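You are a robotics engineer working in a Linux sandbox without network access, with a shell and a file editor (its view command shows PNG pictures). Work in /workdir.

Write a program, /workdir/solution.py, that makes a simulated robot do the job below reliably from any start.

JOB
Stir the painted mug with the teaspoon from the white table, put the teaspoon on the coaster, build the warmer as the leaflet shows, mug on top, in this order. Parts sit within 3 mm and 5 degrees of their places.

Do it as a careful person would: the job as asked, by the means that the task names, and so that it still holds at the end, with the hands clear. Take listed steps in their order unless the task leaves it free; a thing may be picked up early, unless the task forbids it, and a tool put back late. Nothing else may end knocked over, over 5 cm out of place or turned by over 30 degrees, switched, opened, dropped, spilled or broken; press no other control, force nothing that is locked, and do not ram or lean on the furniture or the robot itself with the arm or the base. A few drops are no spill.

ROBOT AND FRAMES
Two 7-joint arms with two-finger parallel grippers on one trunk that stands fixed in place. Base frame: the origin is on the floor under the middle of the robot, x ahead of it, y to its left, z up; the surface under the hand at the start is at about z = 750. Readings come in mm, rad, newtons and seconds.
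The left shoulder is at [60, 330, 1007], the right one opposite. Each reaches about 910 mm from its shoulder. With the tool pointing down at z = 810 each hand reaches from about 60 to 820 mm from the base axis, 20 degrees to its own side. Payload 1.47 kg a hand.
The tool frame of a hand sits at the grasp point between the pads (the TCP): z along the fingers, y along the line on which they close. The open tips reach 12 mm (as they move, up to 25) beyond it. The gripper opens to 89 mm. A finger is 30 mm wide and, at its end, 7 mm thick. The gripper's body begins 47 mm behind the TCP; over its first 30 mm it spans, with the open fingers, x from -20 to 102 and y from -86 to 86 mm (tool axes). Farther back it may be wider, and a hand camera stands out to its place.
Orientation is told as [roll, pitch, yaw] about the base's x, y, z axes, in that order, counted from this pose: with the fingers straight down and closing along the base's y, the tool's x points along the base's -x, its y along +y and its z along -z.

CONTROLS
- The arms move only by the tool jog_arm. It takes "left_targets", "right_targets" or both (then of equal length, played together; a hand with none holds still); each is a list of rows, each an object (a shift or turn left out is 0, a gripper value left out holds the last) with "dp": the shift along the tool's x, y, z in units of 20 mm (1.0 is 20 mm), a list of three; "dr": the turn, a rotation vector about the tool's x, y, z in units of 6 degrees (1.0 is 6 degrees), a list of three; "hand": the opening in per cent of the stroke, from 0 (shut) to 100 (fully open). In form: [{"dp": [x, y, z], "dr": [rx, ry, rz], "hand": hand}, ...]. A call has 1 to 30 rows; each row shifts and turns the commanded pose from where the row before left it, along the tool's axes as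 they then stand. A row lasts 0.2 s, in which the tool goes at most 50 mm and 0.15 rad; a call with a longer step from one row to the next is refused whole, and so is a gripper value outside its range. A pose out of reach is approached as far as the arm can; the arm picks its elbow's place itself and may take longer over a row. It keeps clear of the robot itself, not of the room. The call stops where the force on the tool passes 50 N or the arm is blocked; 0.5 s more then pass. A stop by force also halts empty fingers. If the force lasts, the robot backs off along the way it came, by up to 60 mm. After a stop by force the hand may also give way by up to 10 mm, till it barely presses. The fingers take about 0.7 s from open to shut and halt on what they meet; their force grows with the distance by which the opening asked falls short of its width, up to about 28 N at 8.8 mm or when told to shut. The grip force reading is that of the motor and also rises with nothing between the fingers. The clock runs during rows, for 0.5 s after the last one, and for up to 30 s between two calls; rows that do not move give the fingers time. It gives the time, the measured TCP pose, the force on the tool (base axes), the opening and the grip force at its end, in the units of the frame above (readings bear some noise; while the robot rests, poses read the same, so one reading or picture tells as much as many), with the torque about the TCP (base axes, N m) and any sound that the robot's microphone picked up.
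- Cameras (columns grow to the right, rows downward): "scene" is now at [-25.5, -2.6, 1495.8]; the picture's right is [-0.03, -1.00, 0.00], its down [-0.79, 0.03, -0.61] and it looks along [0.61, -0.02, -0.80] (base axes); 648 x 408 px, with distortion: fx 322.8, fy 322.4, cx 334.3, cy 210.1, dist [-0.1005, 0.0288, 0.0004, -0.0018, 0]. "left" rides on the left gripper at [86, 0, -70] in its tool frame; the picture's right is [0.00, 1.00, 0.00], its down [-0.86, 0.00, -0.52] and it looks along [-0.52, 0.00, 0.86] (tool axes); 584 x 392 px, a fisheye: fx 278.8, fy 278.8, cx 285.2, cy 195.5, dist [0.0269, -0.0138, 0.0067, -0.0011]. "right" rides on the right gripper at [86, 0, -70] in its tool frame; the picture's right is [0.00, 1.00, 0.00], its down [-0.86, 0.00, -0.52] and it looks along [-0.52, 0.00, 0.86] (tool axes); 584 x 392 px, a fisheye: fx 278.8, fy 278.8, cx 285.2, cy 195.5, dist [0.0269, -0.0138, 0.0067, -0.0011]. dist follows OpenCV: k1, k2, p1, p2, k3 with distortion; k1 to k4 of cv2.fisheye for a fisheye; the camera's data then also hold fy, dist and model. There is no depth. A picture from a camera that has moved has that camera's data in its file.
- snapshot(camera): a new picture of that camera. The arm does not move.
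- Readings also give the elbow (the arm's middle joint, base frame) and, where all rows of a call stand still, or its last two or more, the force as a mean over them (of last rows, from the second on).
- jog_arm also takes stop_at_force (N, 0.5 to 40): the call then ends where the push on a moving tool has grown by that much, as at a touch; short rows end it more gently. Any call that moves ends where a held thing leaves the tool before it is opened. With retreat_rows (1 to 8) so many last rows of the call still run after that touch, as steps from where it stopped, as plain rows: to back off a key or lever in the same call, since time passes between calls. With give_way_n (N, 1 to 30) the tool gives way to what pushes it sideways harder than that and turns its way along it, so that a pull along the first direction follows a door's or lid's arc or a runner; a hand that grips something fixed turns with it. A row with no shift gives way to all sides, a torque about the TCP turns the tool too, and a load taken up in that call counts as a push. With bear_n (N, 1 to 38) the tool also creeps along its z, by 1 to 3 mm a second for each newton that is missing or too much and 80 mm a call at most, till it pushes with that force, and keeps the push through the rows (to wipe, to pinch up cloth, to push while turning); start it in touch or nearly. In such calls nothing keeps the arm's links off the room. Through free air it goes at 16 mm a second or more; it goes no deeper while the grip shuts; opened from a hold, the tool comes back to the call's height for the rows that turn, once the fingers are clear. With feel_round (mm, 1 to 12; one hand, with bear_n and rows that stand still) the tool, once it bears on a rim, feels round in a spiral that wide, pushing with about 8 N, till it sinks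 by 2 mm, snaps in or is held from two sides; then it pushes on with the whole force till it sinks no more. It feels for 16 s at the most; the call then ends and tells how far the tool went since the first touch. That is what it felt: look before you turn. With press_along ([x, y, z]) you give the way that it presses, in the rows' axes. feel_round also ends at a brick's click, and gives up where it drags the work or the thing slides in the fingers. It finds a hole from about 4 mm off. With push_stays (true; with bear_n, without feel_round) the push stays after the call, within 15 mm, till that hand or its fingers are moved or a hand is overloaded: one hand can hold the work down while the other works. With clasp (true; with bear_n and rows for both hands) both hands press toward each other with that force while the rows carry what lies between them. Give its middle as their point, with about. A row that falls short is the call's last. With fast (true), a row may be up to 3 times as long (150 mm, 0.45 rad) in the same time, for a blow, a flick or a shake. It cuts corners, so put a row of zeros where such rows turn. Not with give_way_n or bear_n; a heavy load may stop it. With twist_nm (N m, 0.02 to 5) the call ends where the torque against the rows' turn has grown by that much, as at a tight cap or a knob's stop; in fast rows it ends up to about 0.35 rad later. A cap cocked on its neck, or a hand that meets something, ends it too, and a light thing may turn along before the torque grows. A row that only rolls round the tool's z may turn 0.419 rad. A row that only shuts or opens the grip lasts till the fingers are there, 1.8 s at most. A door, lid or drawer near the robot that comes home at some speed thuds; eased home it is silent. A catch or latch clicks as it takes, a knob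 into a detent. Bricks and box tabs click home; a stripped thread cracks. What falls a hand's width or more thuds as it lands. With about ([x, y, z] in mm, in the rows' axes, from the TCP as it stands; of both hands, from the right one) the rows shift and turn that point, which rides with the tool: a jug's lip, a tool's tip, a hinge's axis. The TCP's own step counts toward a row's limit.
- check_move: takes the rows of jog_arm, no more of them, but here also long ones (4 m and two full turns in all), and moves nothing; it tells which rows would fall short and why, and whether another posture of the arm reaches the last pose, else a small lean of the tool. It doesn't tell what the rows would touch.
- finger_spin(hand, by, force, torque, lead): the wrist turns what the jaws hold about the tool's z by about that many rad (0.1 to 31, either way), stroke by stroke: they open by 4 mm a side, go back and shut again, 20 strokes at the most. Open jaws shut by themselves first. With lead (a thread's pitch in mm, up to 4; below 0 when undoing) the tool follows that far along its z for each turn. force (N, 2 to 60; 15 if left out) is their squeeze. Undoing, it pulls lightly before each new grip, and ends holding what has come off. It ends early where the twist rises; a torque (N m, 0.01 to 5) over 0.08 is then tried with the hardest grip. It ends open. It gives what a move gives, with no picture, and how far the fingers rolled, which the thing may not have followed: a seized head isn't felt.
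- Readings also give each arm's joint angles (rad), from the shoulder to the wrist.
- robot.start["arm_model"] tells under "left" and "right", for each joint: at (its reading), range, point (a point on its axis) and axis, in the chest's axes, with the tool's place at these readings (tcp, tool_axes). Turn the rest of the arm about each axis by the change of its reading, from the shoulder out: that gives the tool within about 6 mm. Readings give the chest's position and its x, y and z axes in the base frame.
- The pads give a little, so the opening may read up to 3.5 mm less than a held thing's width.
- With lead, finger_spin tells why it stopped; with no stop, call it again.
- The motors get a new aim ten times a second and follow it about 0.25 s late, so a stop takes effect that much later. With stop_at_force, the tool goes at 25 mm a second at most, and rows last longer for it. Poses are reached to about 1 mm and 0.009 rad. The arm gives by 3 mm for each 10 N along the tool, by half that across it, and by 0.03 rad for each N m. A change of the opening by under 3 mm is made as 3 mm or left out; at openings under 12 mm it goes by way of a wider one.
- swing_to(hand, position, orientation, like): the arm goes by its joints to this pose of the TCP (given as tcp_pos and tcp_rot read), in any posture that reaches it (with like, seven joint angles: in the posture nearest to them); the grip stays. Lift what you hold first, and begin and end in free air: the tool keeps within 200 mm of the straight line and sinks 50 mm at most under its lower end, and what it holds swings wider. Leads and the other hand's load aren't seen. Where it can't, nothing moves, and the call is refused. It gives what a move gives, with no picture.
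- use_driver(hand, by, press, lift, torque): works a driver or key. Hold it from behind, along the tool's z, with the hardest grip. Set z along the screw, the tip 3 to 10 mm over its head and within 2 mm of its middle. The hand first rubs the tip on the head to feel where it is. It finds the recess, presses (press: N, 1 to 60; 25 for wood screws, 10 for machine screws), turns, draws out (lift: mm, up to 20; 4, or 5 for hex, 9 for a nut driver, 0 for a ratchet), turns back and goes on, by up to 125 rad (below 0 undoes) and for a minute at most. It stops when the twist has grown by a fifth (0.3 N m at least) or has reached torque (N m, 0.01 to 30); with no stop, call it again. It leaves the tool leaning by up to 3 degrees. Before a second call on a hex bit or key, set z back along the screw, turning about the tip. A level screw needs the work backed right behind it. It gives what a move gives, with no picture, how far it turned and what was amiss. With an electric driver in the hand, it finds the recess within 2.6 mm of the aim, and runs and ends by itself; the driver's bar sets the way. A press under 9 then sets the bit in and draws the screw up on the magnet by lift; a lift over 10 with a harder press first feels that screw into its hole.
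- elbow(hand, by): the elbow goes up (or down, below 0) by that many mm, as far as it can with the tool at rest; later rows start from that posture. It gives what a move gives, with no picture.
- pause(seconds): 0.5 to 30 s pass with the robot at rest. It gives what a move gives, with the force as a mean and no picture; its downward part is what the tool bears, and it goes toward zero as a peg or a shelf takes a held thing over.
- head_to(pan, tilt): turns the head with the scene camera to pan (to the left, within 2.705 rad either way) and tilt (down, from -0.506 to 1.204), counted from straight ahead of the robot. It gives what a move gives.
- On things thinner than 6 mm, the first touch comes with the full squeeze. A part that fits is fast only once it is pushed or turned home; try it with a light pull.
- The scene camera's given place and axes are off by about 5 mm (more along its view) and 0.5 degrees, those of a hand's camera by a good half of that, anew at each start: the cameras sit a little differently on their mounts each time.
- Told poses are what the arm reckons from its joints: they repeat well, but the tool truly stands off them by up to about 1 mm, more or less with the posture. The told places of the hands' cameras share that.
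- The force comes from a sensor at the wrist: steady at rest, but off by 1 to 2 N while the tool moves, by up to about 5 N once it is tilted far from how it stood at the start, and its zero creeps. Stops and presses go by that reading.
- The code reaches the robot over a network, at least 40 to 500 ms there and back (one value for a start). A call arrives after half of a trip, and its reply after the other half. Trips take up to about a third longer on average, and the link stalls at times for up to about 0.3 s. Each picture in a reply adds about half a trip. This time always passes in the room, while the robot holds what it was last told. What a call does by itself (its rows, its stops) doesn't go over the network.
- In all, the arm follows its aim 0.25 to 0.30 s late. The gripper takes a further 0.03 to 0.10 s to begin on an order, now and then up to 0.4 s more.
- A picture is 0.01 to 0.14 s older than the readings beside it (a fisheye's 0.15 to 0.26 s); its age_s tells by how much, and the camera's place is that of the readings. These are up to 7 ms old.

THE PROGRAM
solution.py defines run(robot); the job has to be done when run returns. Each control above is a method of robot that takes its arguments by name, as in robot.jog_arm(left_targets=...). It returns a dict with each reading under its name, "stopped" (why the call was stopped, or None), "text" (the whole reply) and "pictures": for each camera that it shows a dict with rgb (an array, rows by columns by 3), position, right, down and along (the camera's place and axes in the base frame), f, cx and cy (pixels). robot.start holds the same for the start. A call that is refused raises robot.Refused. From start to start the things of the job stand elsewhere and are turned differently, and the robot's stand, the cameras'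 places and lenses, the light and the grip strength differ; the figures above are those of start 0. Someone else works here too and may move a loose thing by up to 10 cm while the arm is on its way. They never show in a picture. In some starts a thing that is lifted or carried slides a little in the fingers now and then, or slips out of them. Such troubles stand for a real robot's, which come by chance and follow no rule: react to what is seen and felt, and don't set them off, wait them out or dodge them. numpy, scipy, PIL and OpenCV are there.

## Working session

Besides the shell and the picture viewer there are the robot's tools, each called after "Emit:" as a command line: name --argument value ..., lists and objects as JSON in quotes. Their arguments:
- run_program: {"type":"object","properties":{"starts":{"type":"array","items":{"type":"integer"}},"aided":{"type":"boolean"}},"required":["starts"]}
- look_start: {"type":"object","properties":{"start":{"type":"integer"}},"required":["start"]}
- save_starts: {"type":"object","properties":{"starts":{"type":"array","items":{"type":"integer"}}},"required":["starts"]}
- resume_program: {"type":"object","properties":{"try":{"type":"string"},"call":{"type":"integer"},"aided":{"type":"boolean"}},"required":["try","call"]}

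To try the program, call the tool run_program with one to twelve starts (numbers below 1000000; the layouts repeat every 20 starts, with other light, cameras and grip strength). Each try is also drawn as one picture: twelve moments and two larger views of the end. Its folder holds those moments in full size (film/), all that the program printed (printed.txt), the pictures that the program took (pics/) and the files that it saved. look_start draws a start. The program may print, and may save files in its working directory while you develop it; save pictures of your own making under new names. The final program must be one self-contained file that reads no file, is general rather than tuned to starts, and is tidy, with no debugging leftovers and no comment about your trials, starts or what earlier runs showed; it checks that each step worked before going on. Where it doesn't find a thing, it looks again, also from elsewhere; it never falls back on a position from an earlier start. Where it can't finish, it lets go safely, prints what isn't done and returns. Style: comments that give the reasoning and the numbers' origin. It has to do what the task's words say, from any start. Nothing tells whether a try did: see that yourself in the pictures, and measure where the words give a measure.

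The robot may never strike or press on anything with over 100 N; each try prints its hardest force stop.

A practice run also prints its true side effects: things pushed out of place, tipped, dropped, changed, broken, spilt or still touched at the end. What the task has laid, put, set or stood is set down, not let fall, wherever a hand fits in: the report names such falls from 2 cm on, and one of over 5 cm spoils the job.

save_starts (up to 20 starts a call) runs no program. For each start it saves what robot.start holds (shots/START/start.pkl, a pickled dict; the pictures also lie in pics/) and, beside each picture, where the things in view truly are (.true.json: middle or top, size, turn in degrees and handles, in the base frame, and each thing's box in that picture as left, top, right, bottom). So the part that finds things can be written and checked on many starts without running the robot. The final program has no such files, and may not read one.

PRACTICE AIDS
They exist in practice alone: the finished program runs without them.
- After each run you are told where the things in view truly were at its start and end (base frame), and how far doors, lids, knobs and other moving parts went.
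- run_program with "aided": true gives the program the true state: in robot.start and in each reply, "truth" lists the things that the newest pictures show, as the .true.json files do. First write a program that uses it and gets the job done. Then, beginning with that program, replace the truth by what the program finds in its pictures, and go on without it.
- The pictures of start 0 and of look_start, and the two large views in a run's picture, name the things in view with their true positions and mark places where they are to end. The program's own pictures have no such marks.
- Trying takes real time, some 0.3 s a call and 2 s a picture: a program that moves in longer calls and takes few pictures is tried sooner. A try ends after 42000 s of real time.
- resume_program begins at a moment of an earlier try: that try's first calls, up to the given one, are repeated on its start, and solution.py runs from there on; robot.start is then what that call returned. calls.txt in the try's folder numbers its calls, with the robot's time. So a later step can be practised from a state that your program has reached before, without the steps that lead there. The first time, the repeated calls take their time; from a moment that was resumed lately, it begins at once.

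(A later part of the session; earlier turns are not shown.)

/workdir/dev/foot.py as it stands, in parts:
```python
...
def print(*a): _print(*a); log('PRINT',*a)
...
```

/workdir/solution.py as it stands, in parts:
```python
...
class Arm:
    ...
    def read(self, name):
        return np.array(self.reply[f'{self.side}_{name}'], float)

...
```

View /tmp/last_196.png

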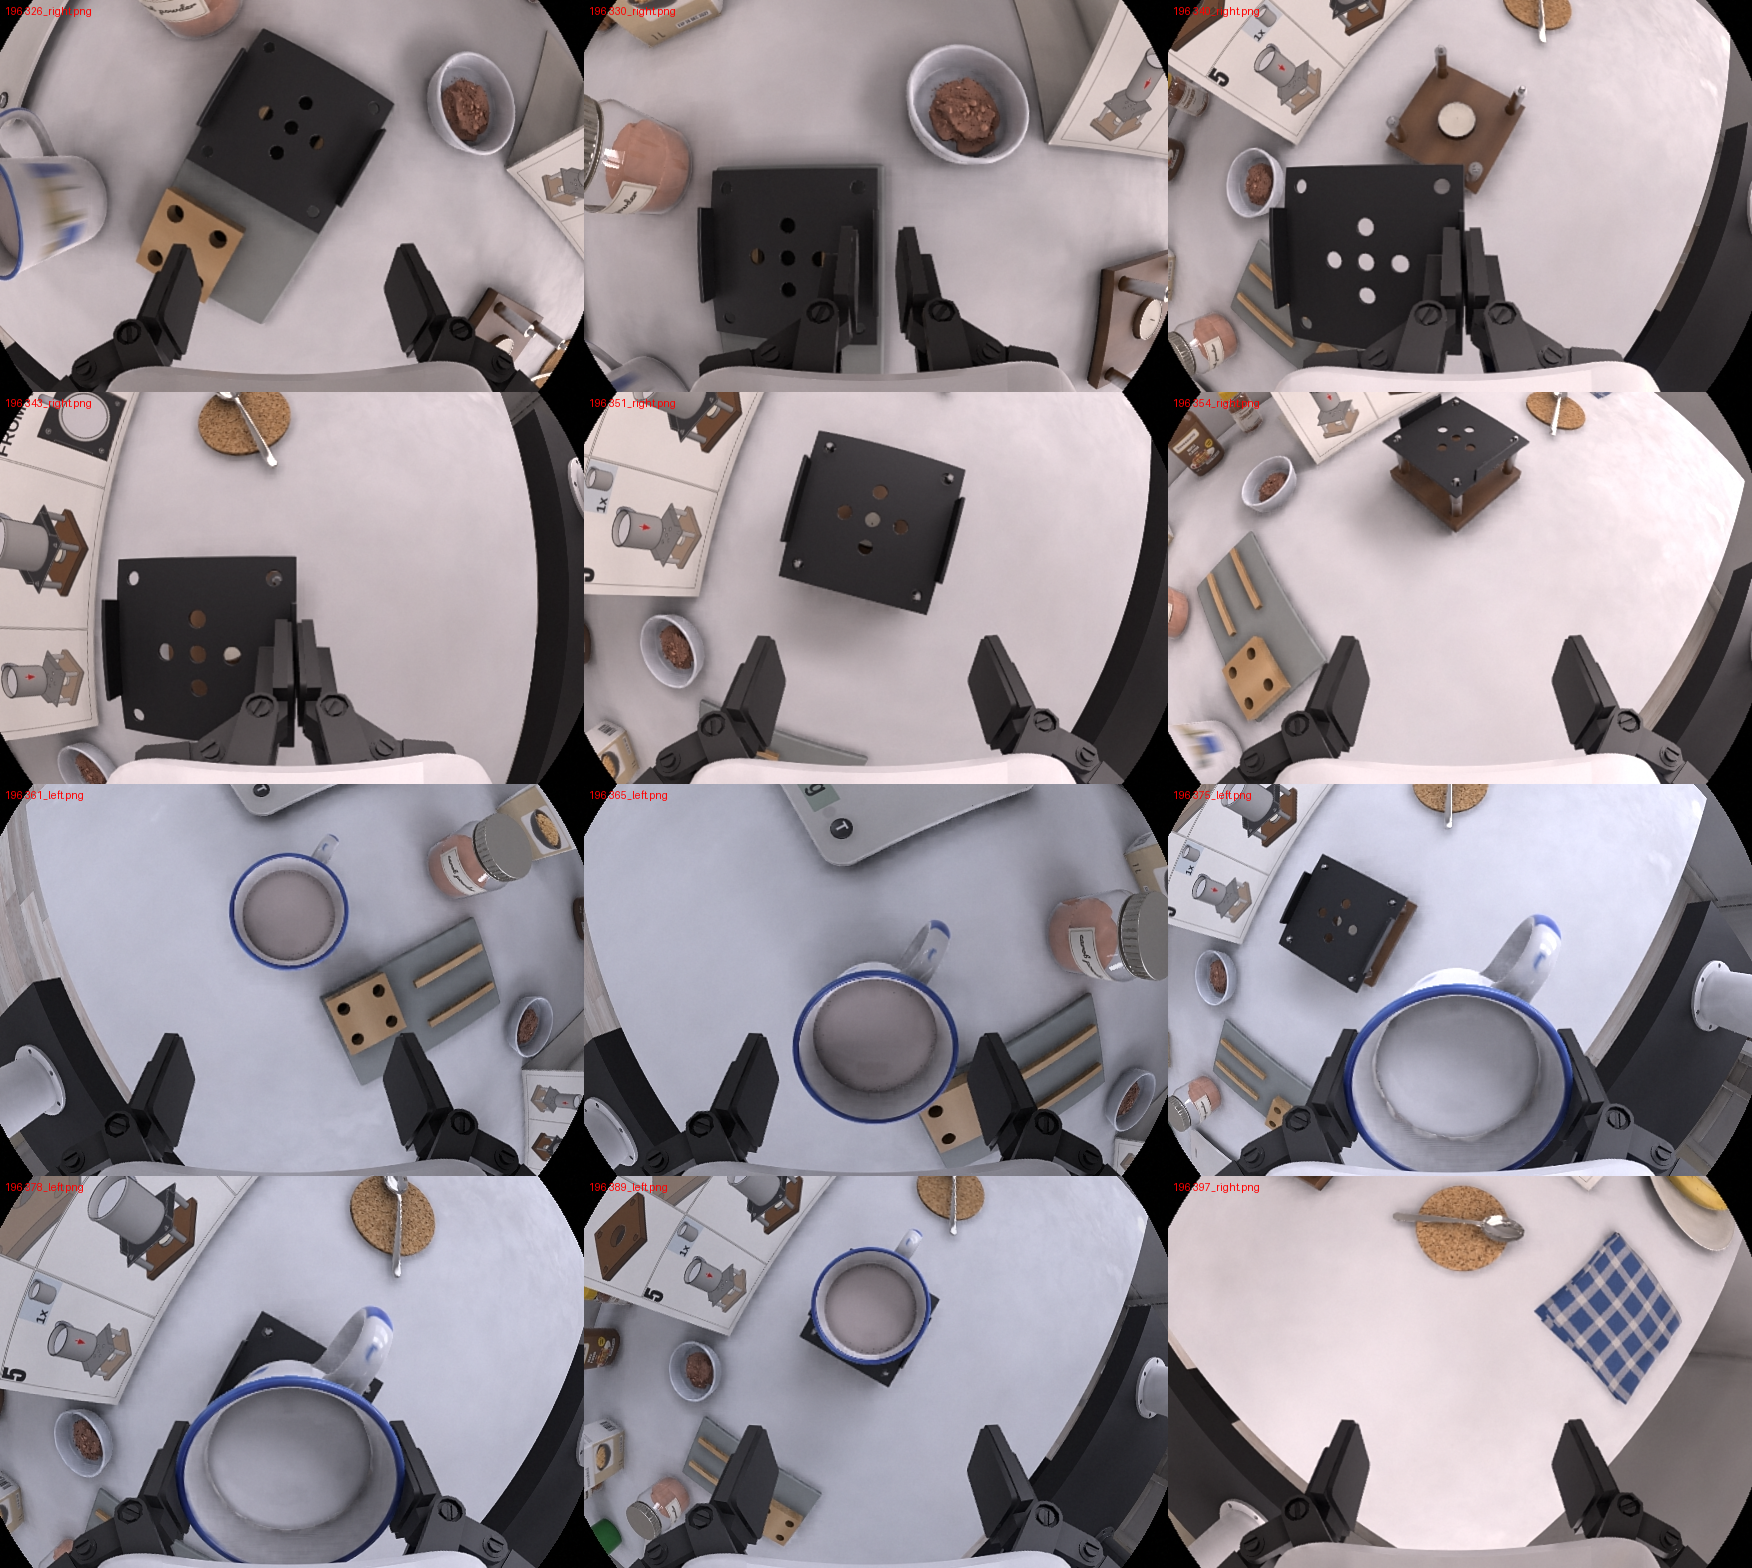

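View /tmp/last_201.png

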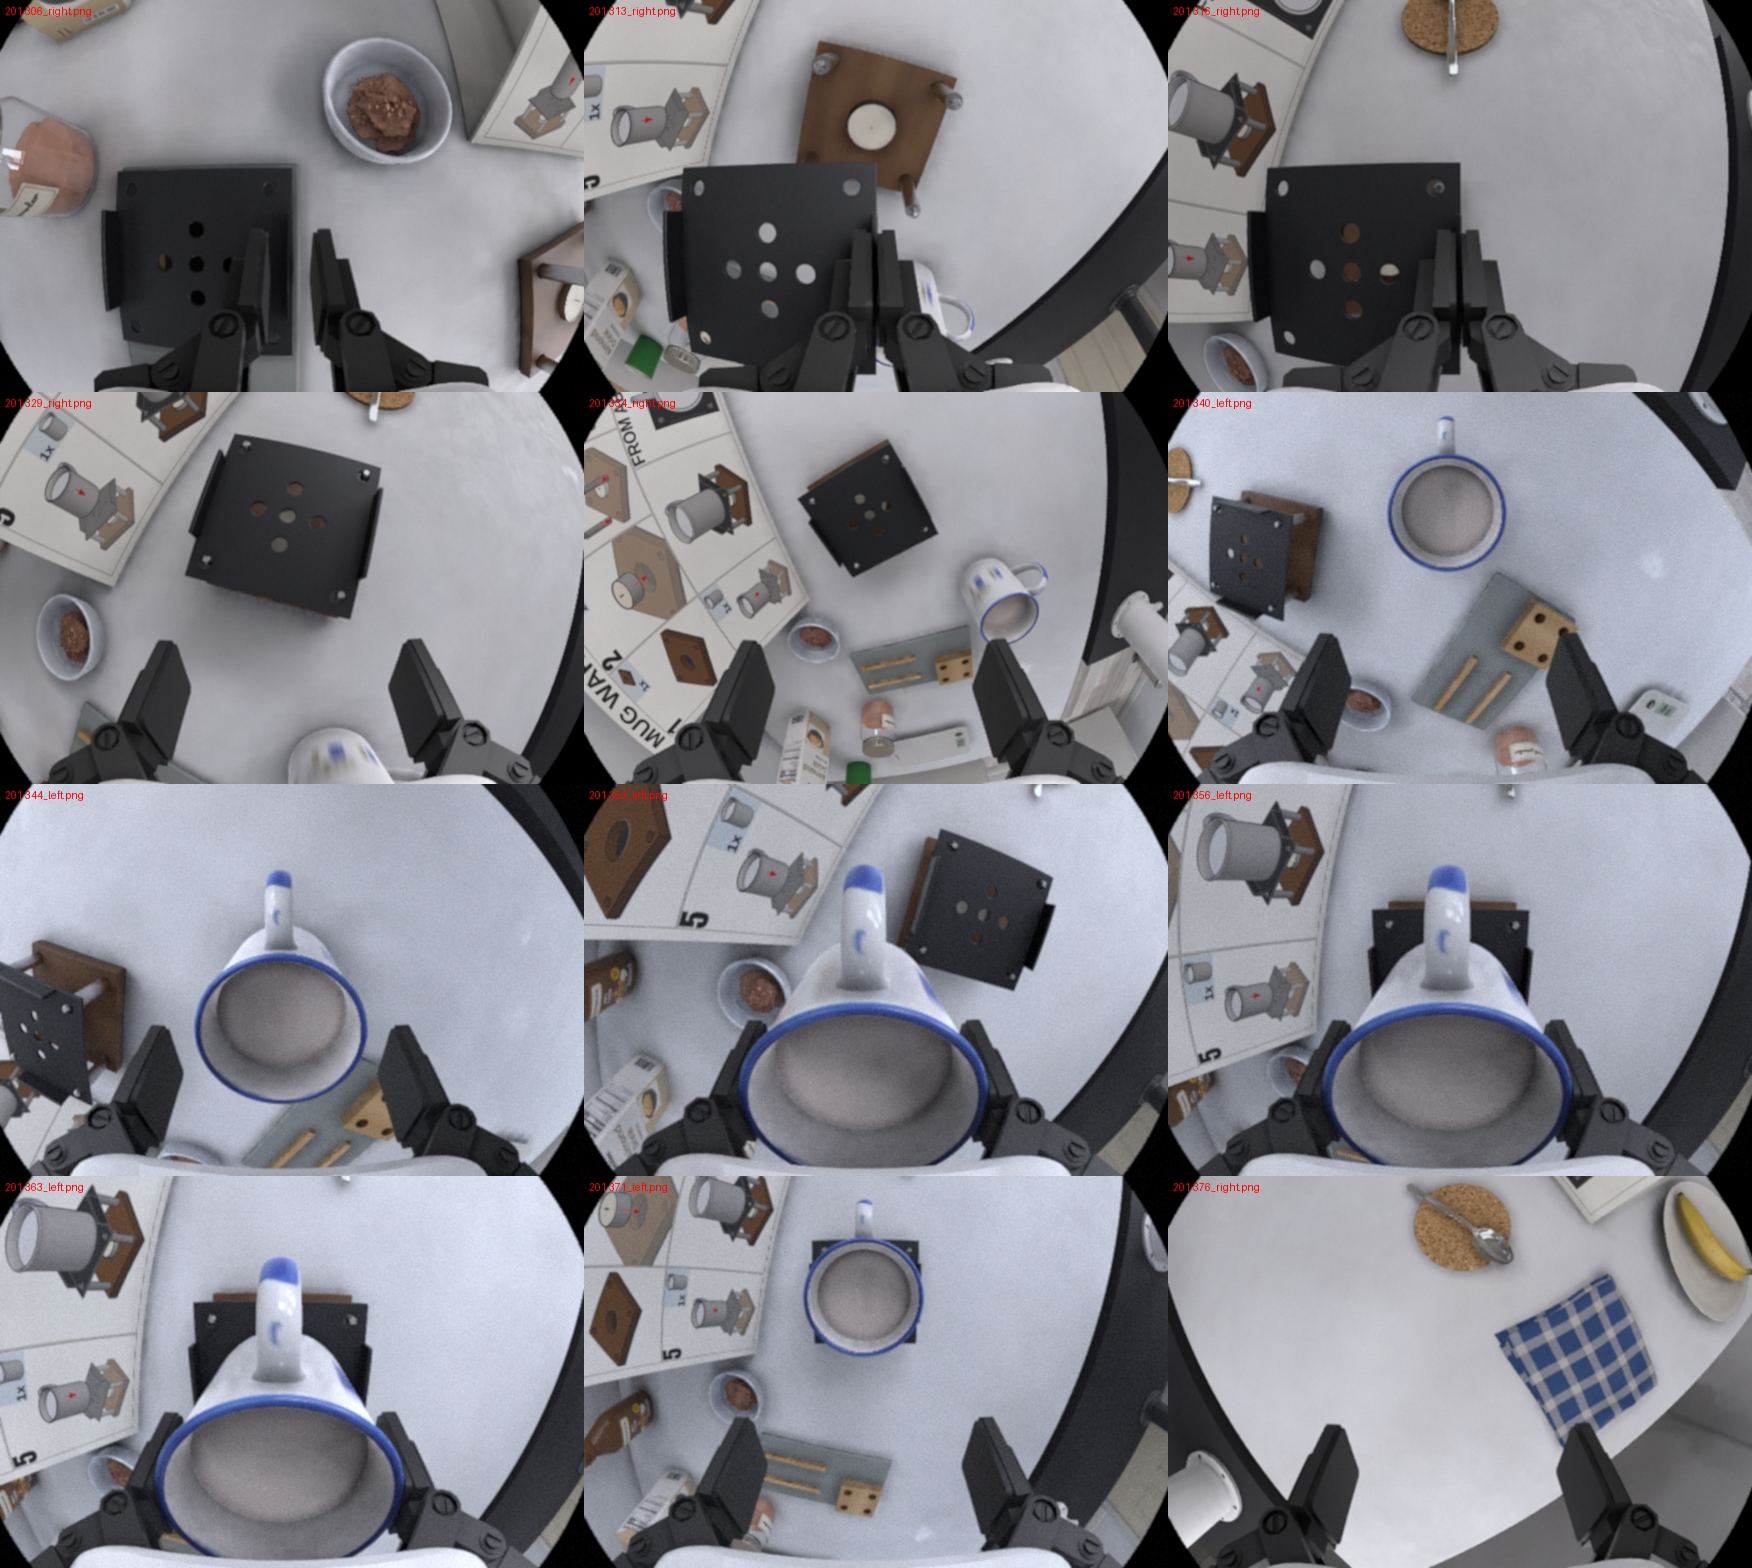

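View /tmp/last_202.png

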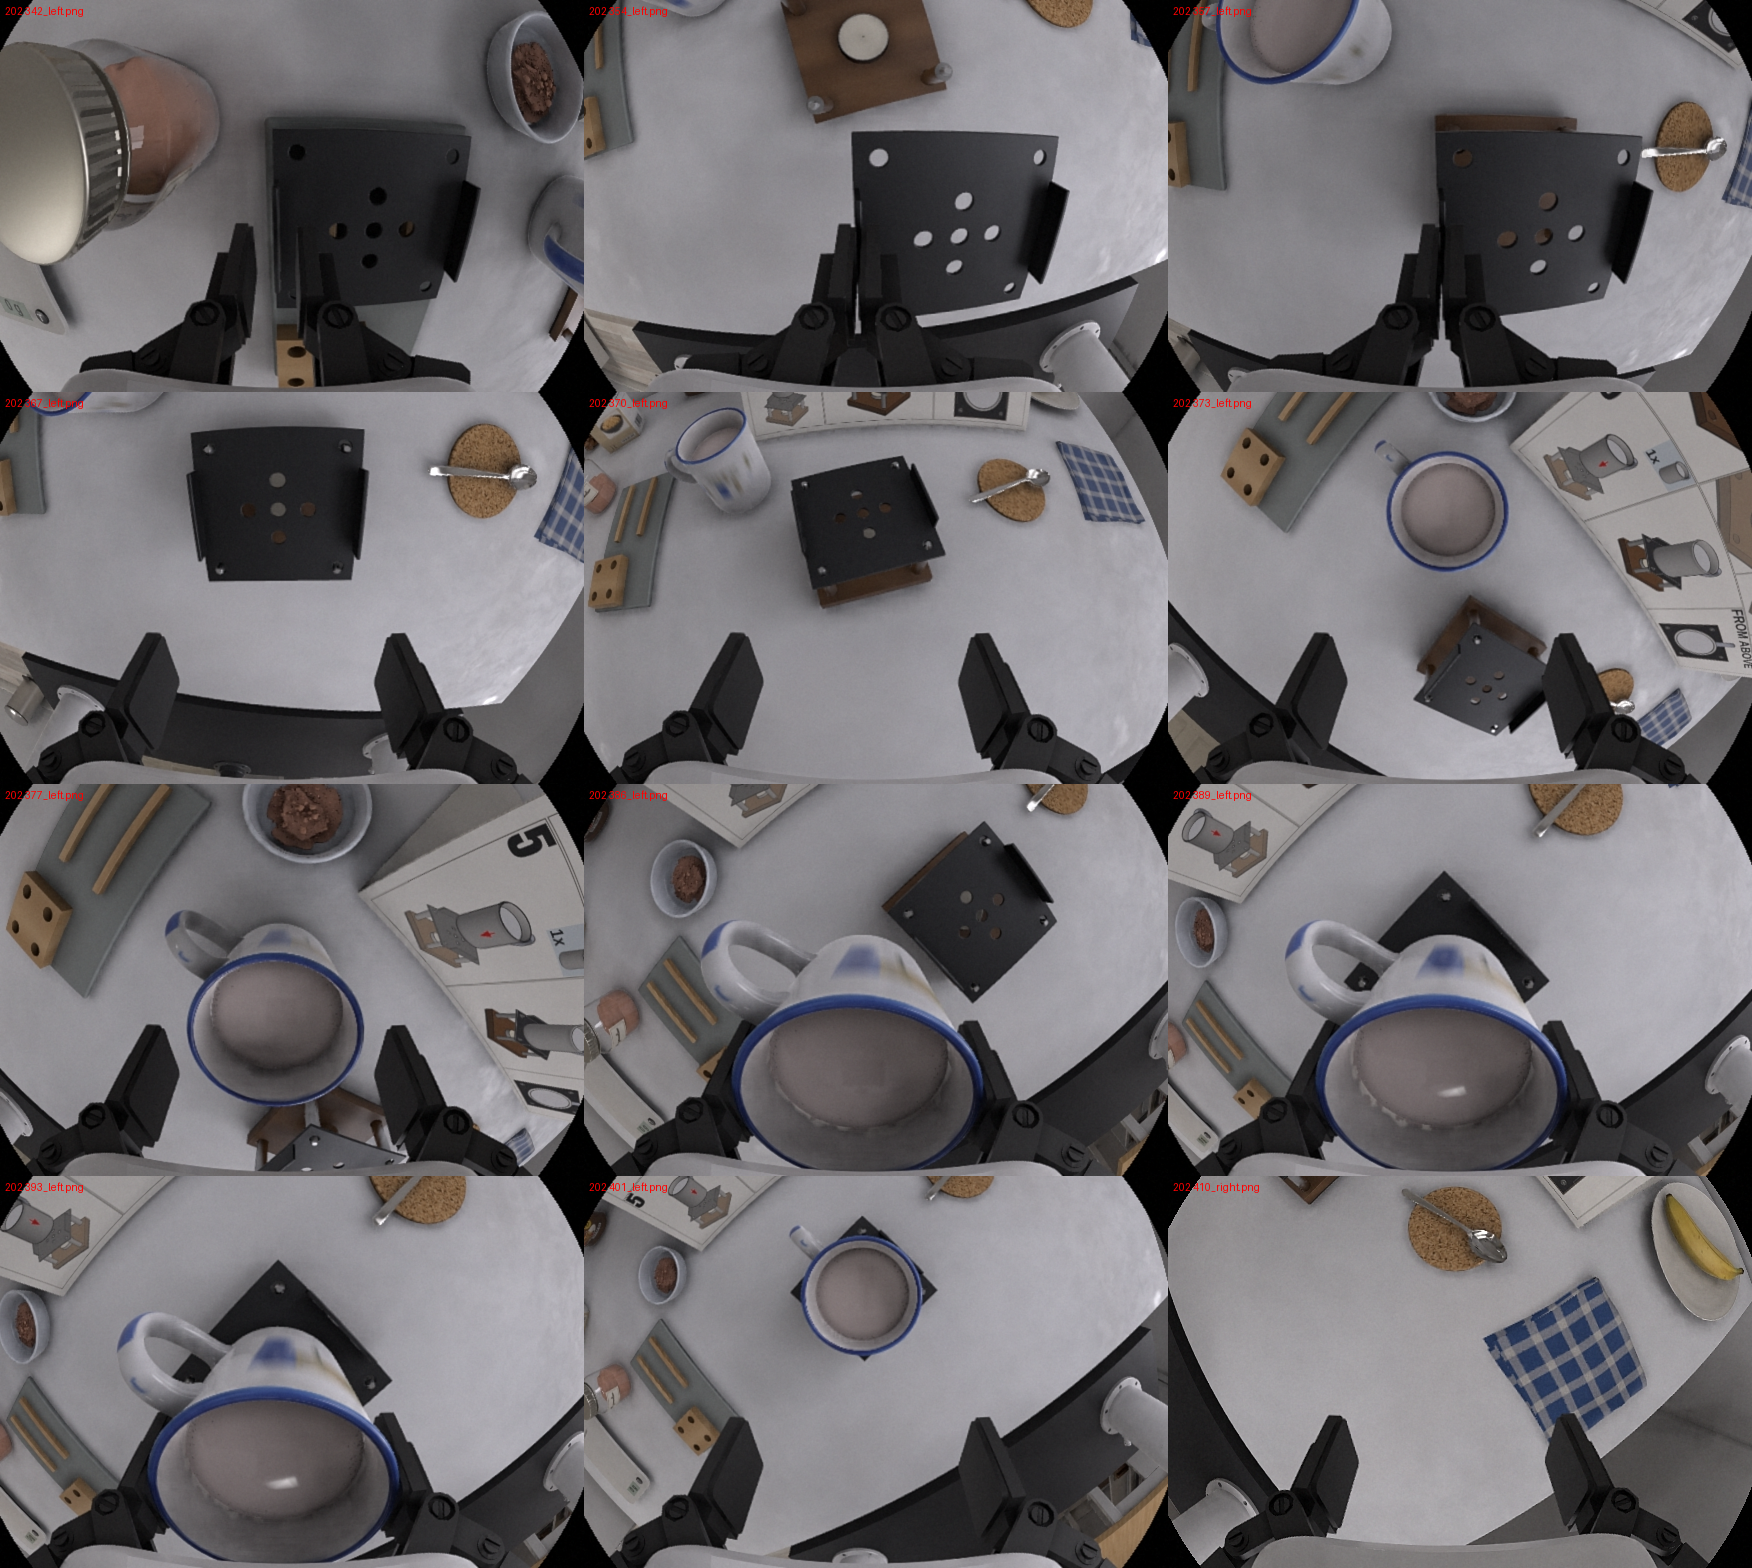

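```bash
cd /workdir && md5sum solution.py && md5sum runs/029_start*/solution.py runs/030_start*/solution.py | cut -c1-32 | sort | uniq -c && python3 -c "import ast;ast.parse(open('solution.py').read());print('parses')" && grep -nE "open\(|np\.load|imread|pickle|truth" solution.py; for d in runs/029_start* runs/030_start*; do if [ -s $d/printed.txt ]; then echo "== $d"; cat $d/printed.txt; fi; done
```

```text
2c56504d2d748f33c1dc5e32174e4be5  solution.py
     24 2c56504d2d748f33c1dc5e32174e4be5
parses
== runs/029_start185
the leg seems to have been moved; trying again
== runs/029_start186
the mug seems to have been moved; trying again
== runs/029_start189
the mug seems to have been moved; trying again
the tea light does not go down into its place; trying again
the tea light does not go down into its place; trying again
the tea light seems to have been moved; trying again
== runs/029_start191
the leg slipped out of the fingers; trying again
== runs/029_start193
the tea light seems to have been moved; trying again
== runs/029_start194
the mug seems to have been moved; trying again
== runs/030_start196
the teaspoon does not sit right; trying again
== runs/030_start200
the grate slipped out of the fingers; trying again
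== runs/030_start202
the tea light seems to have been moved; trying again
== runs/030_start206
the mug seems to have been moved; trying again
```

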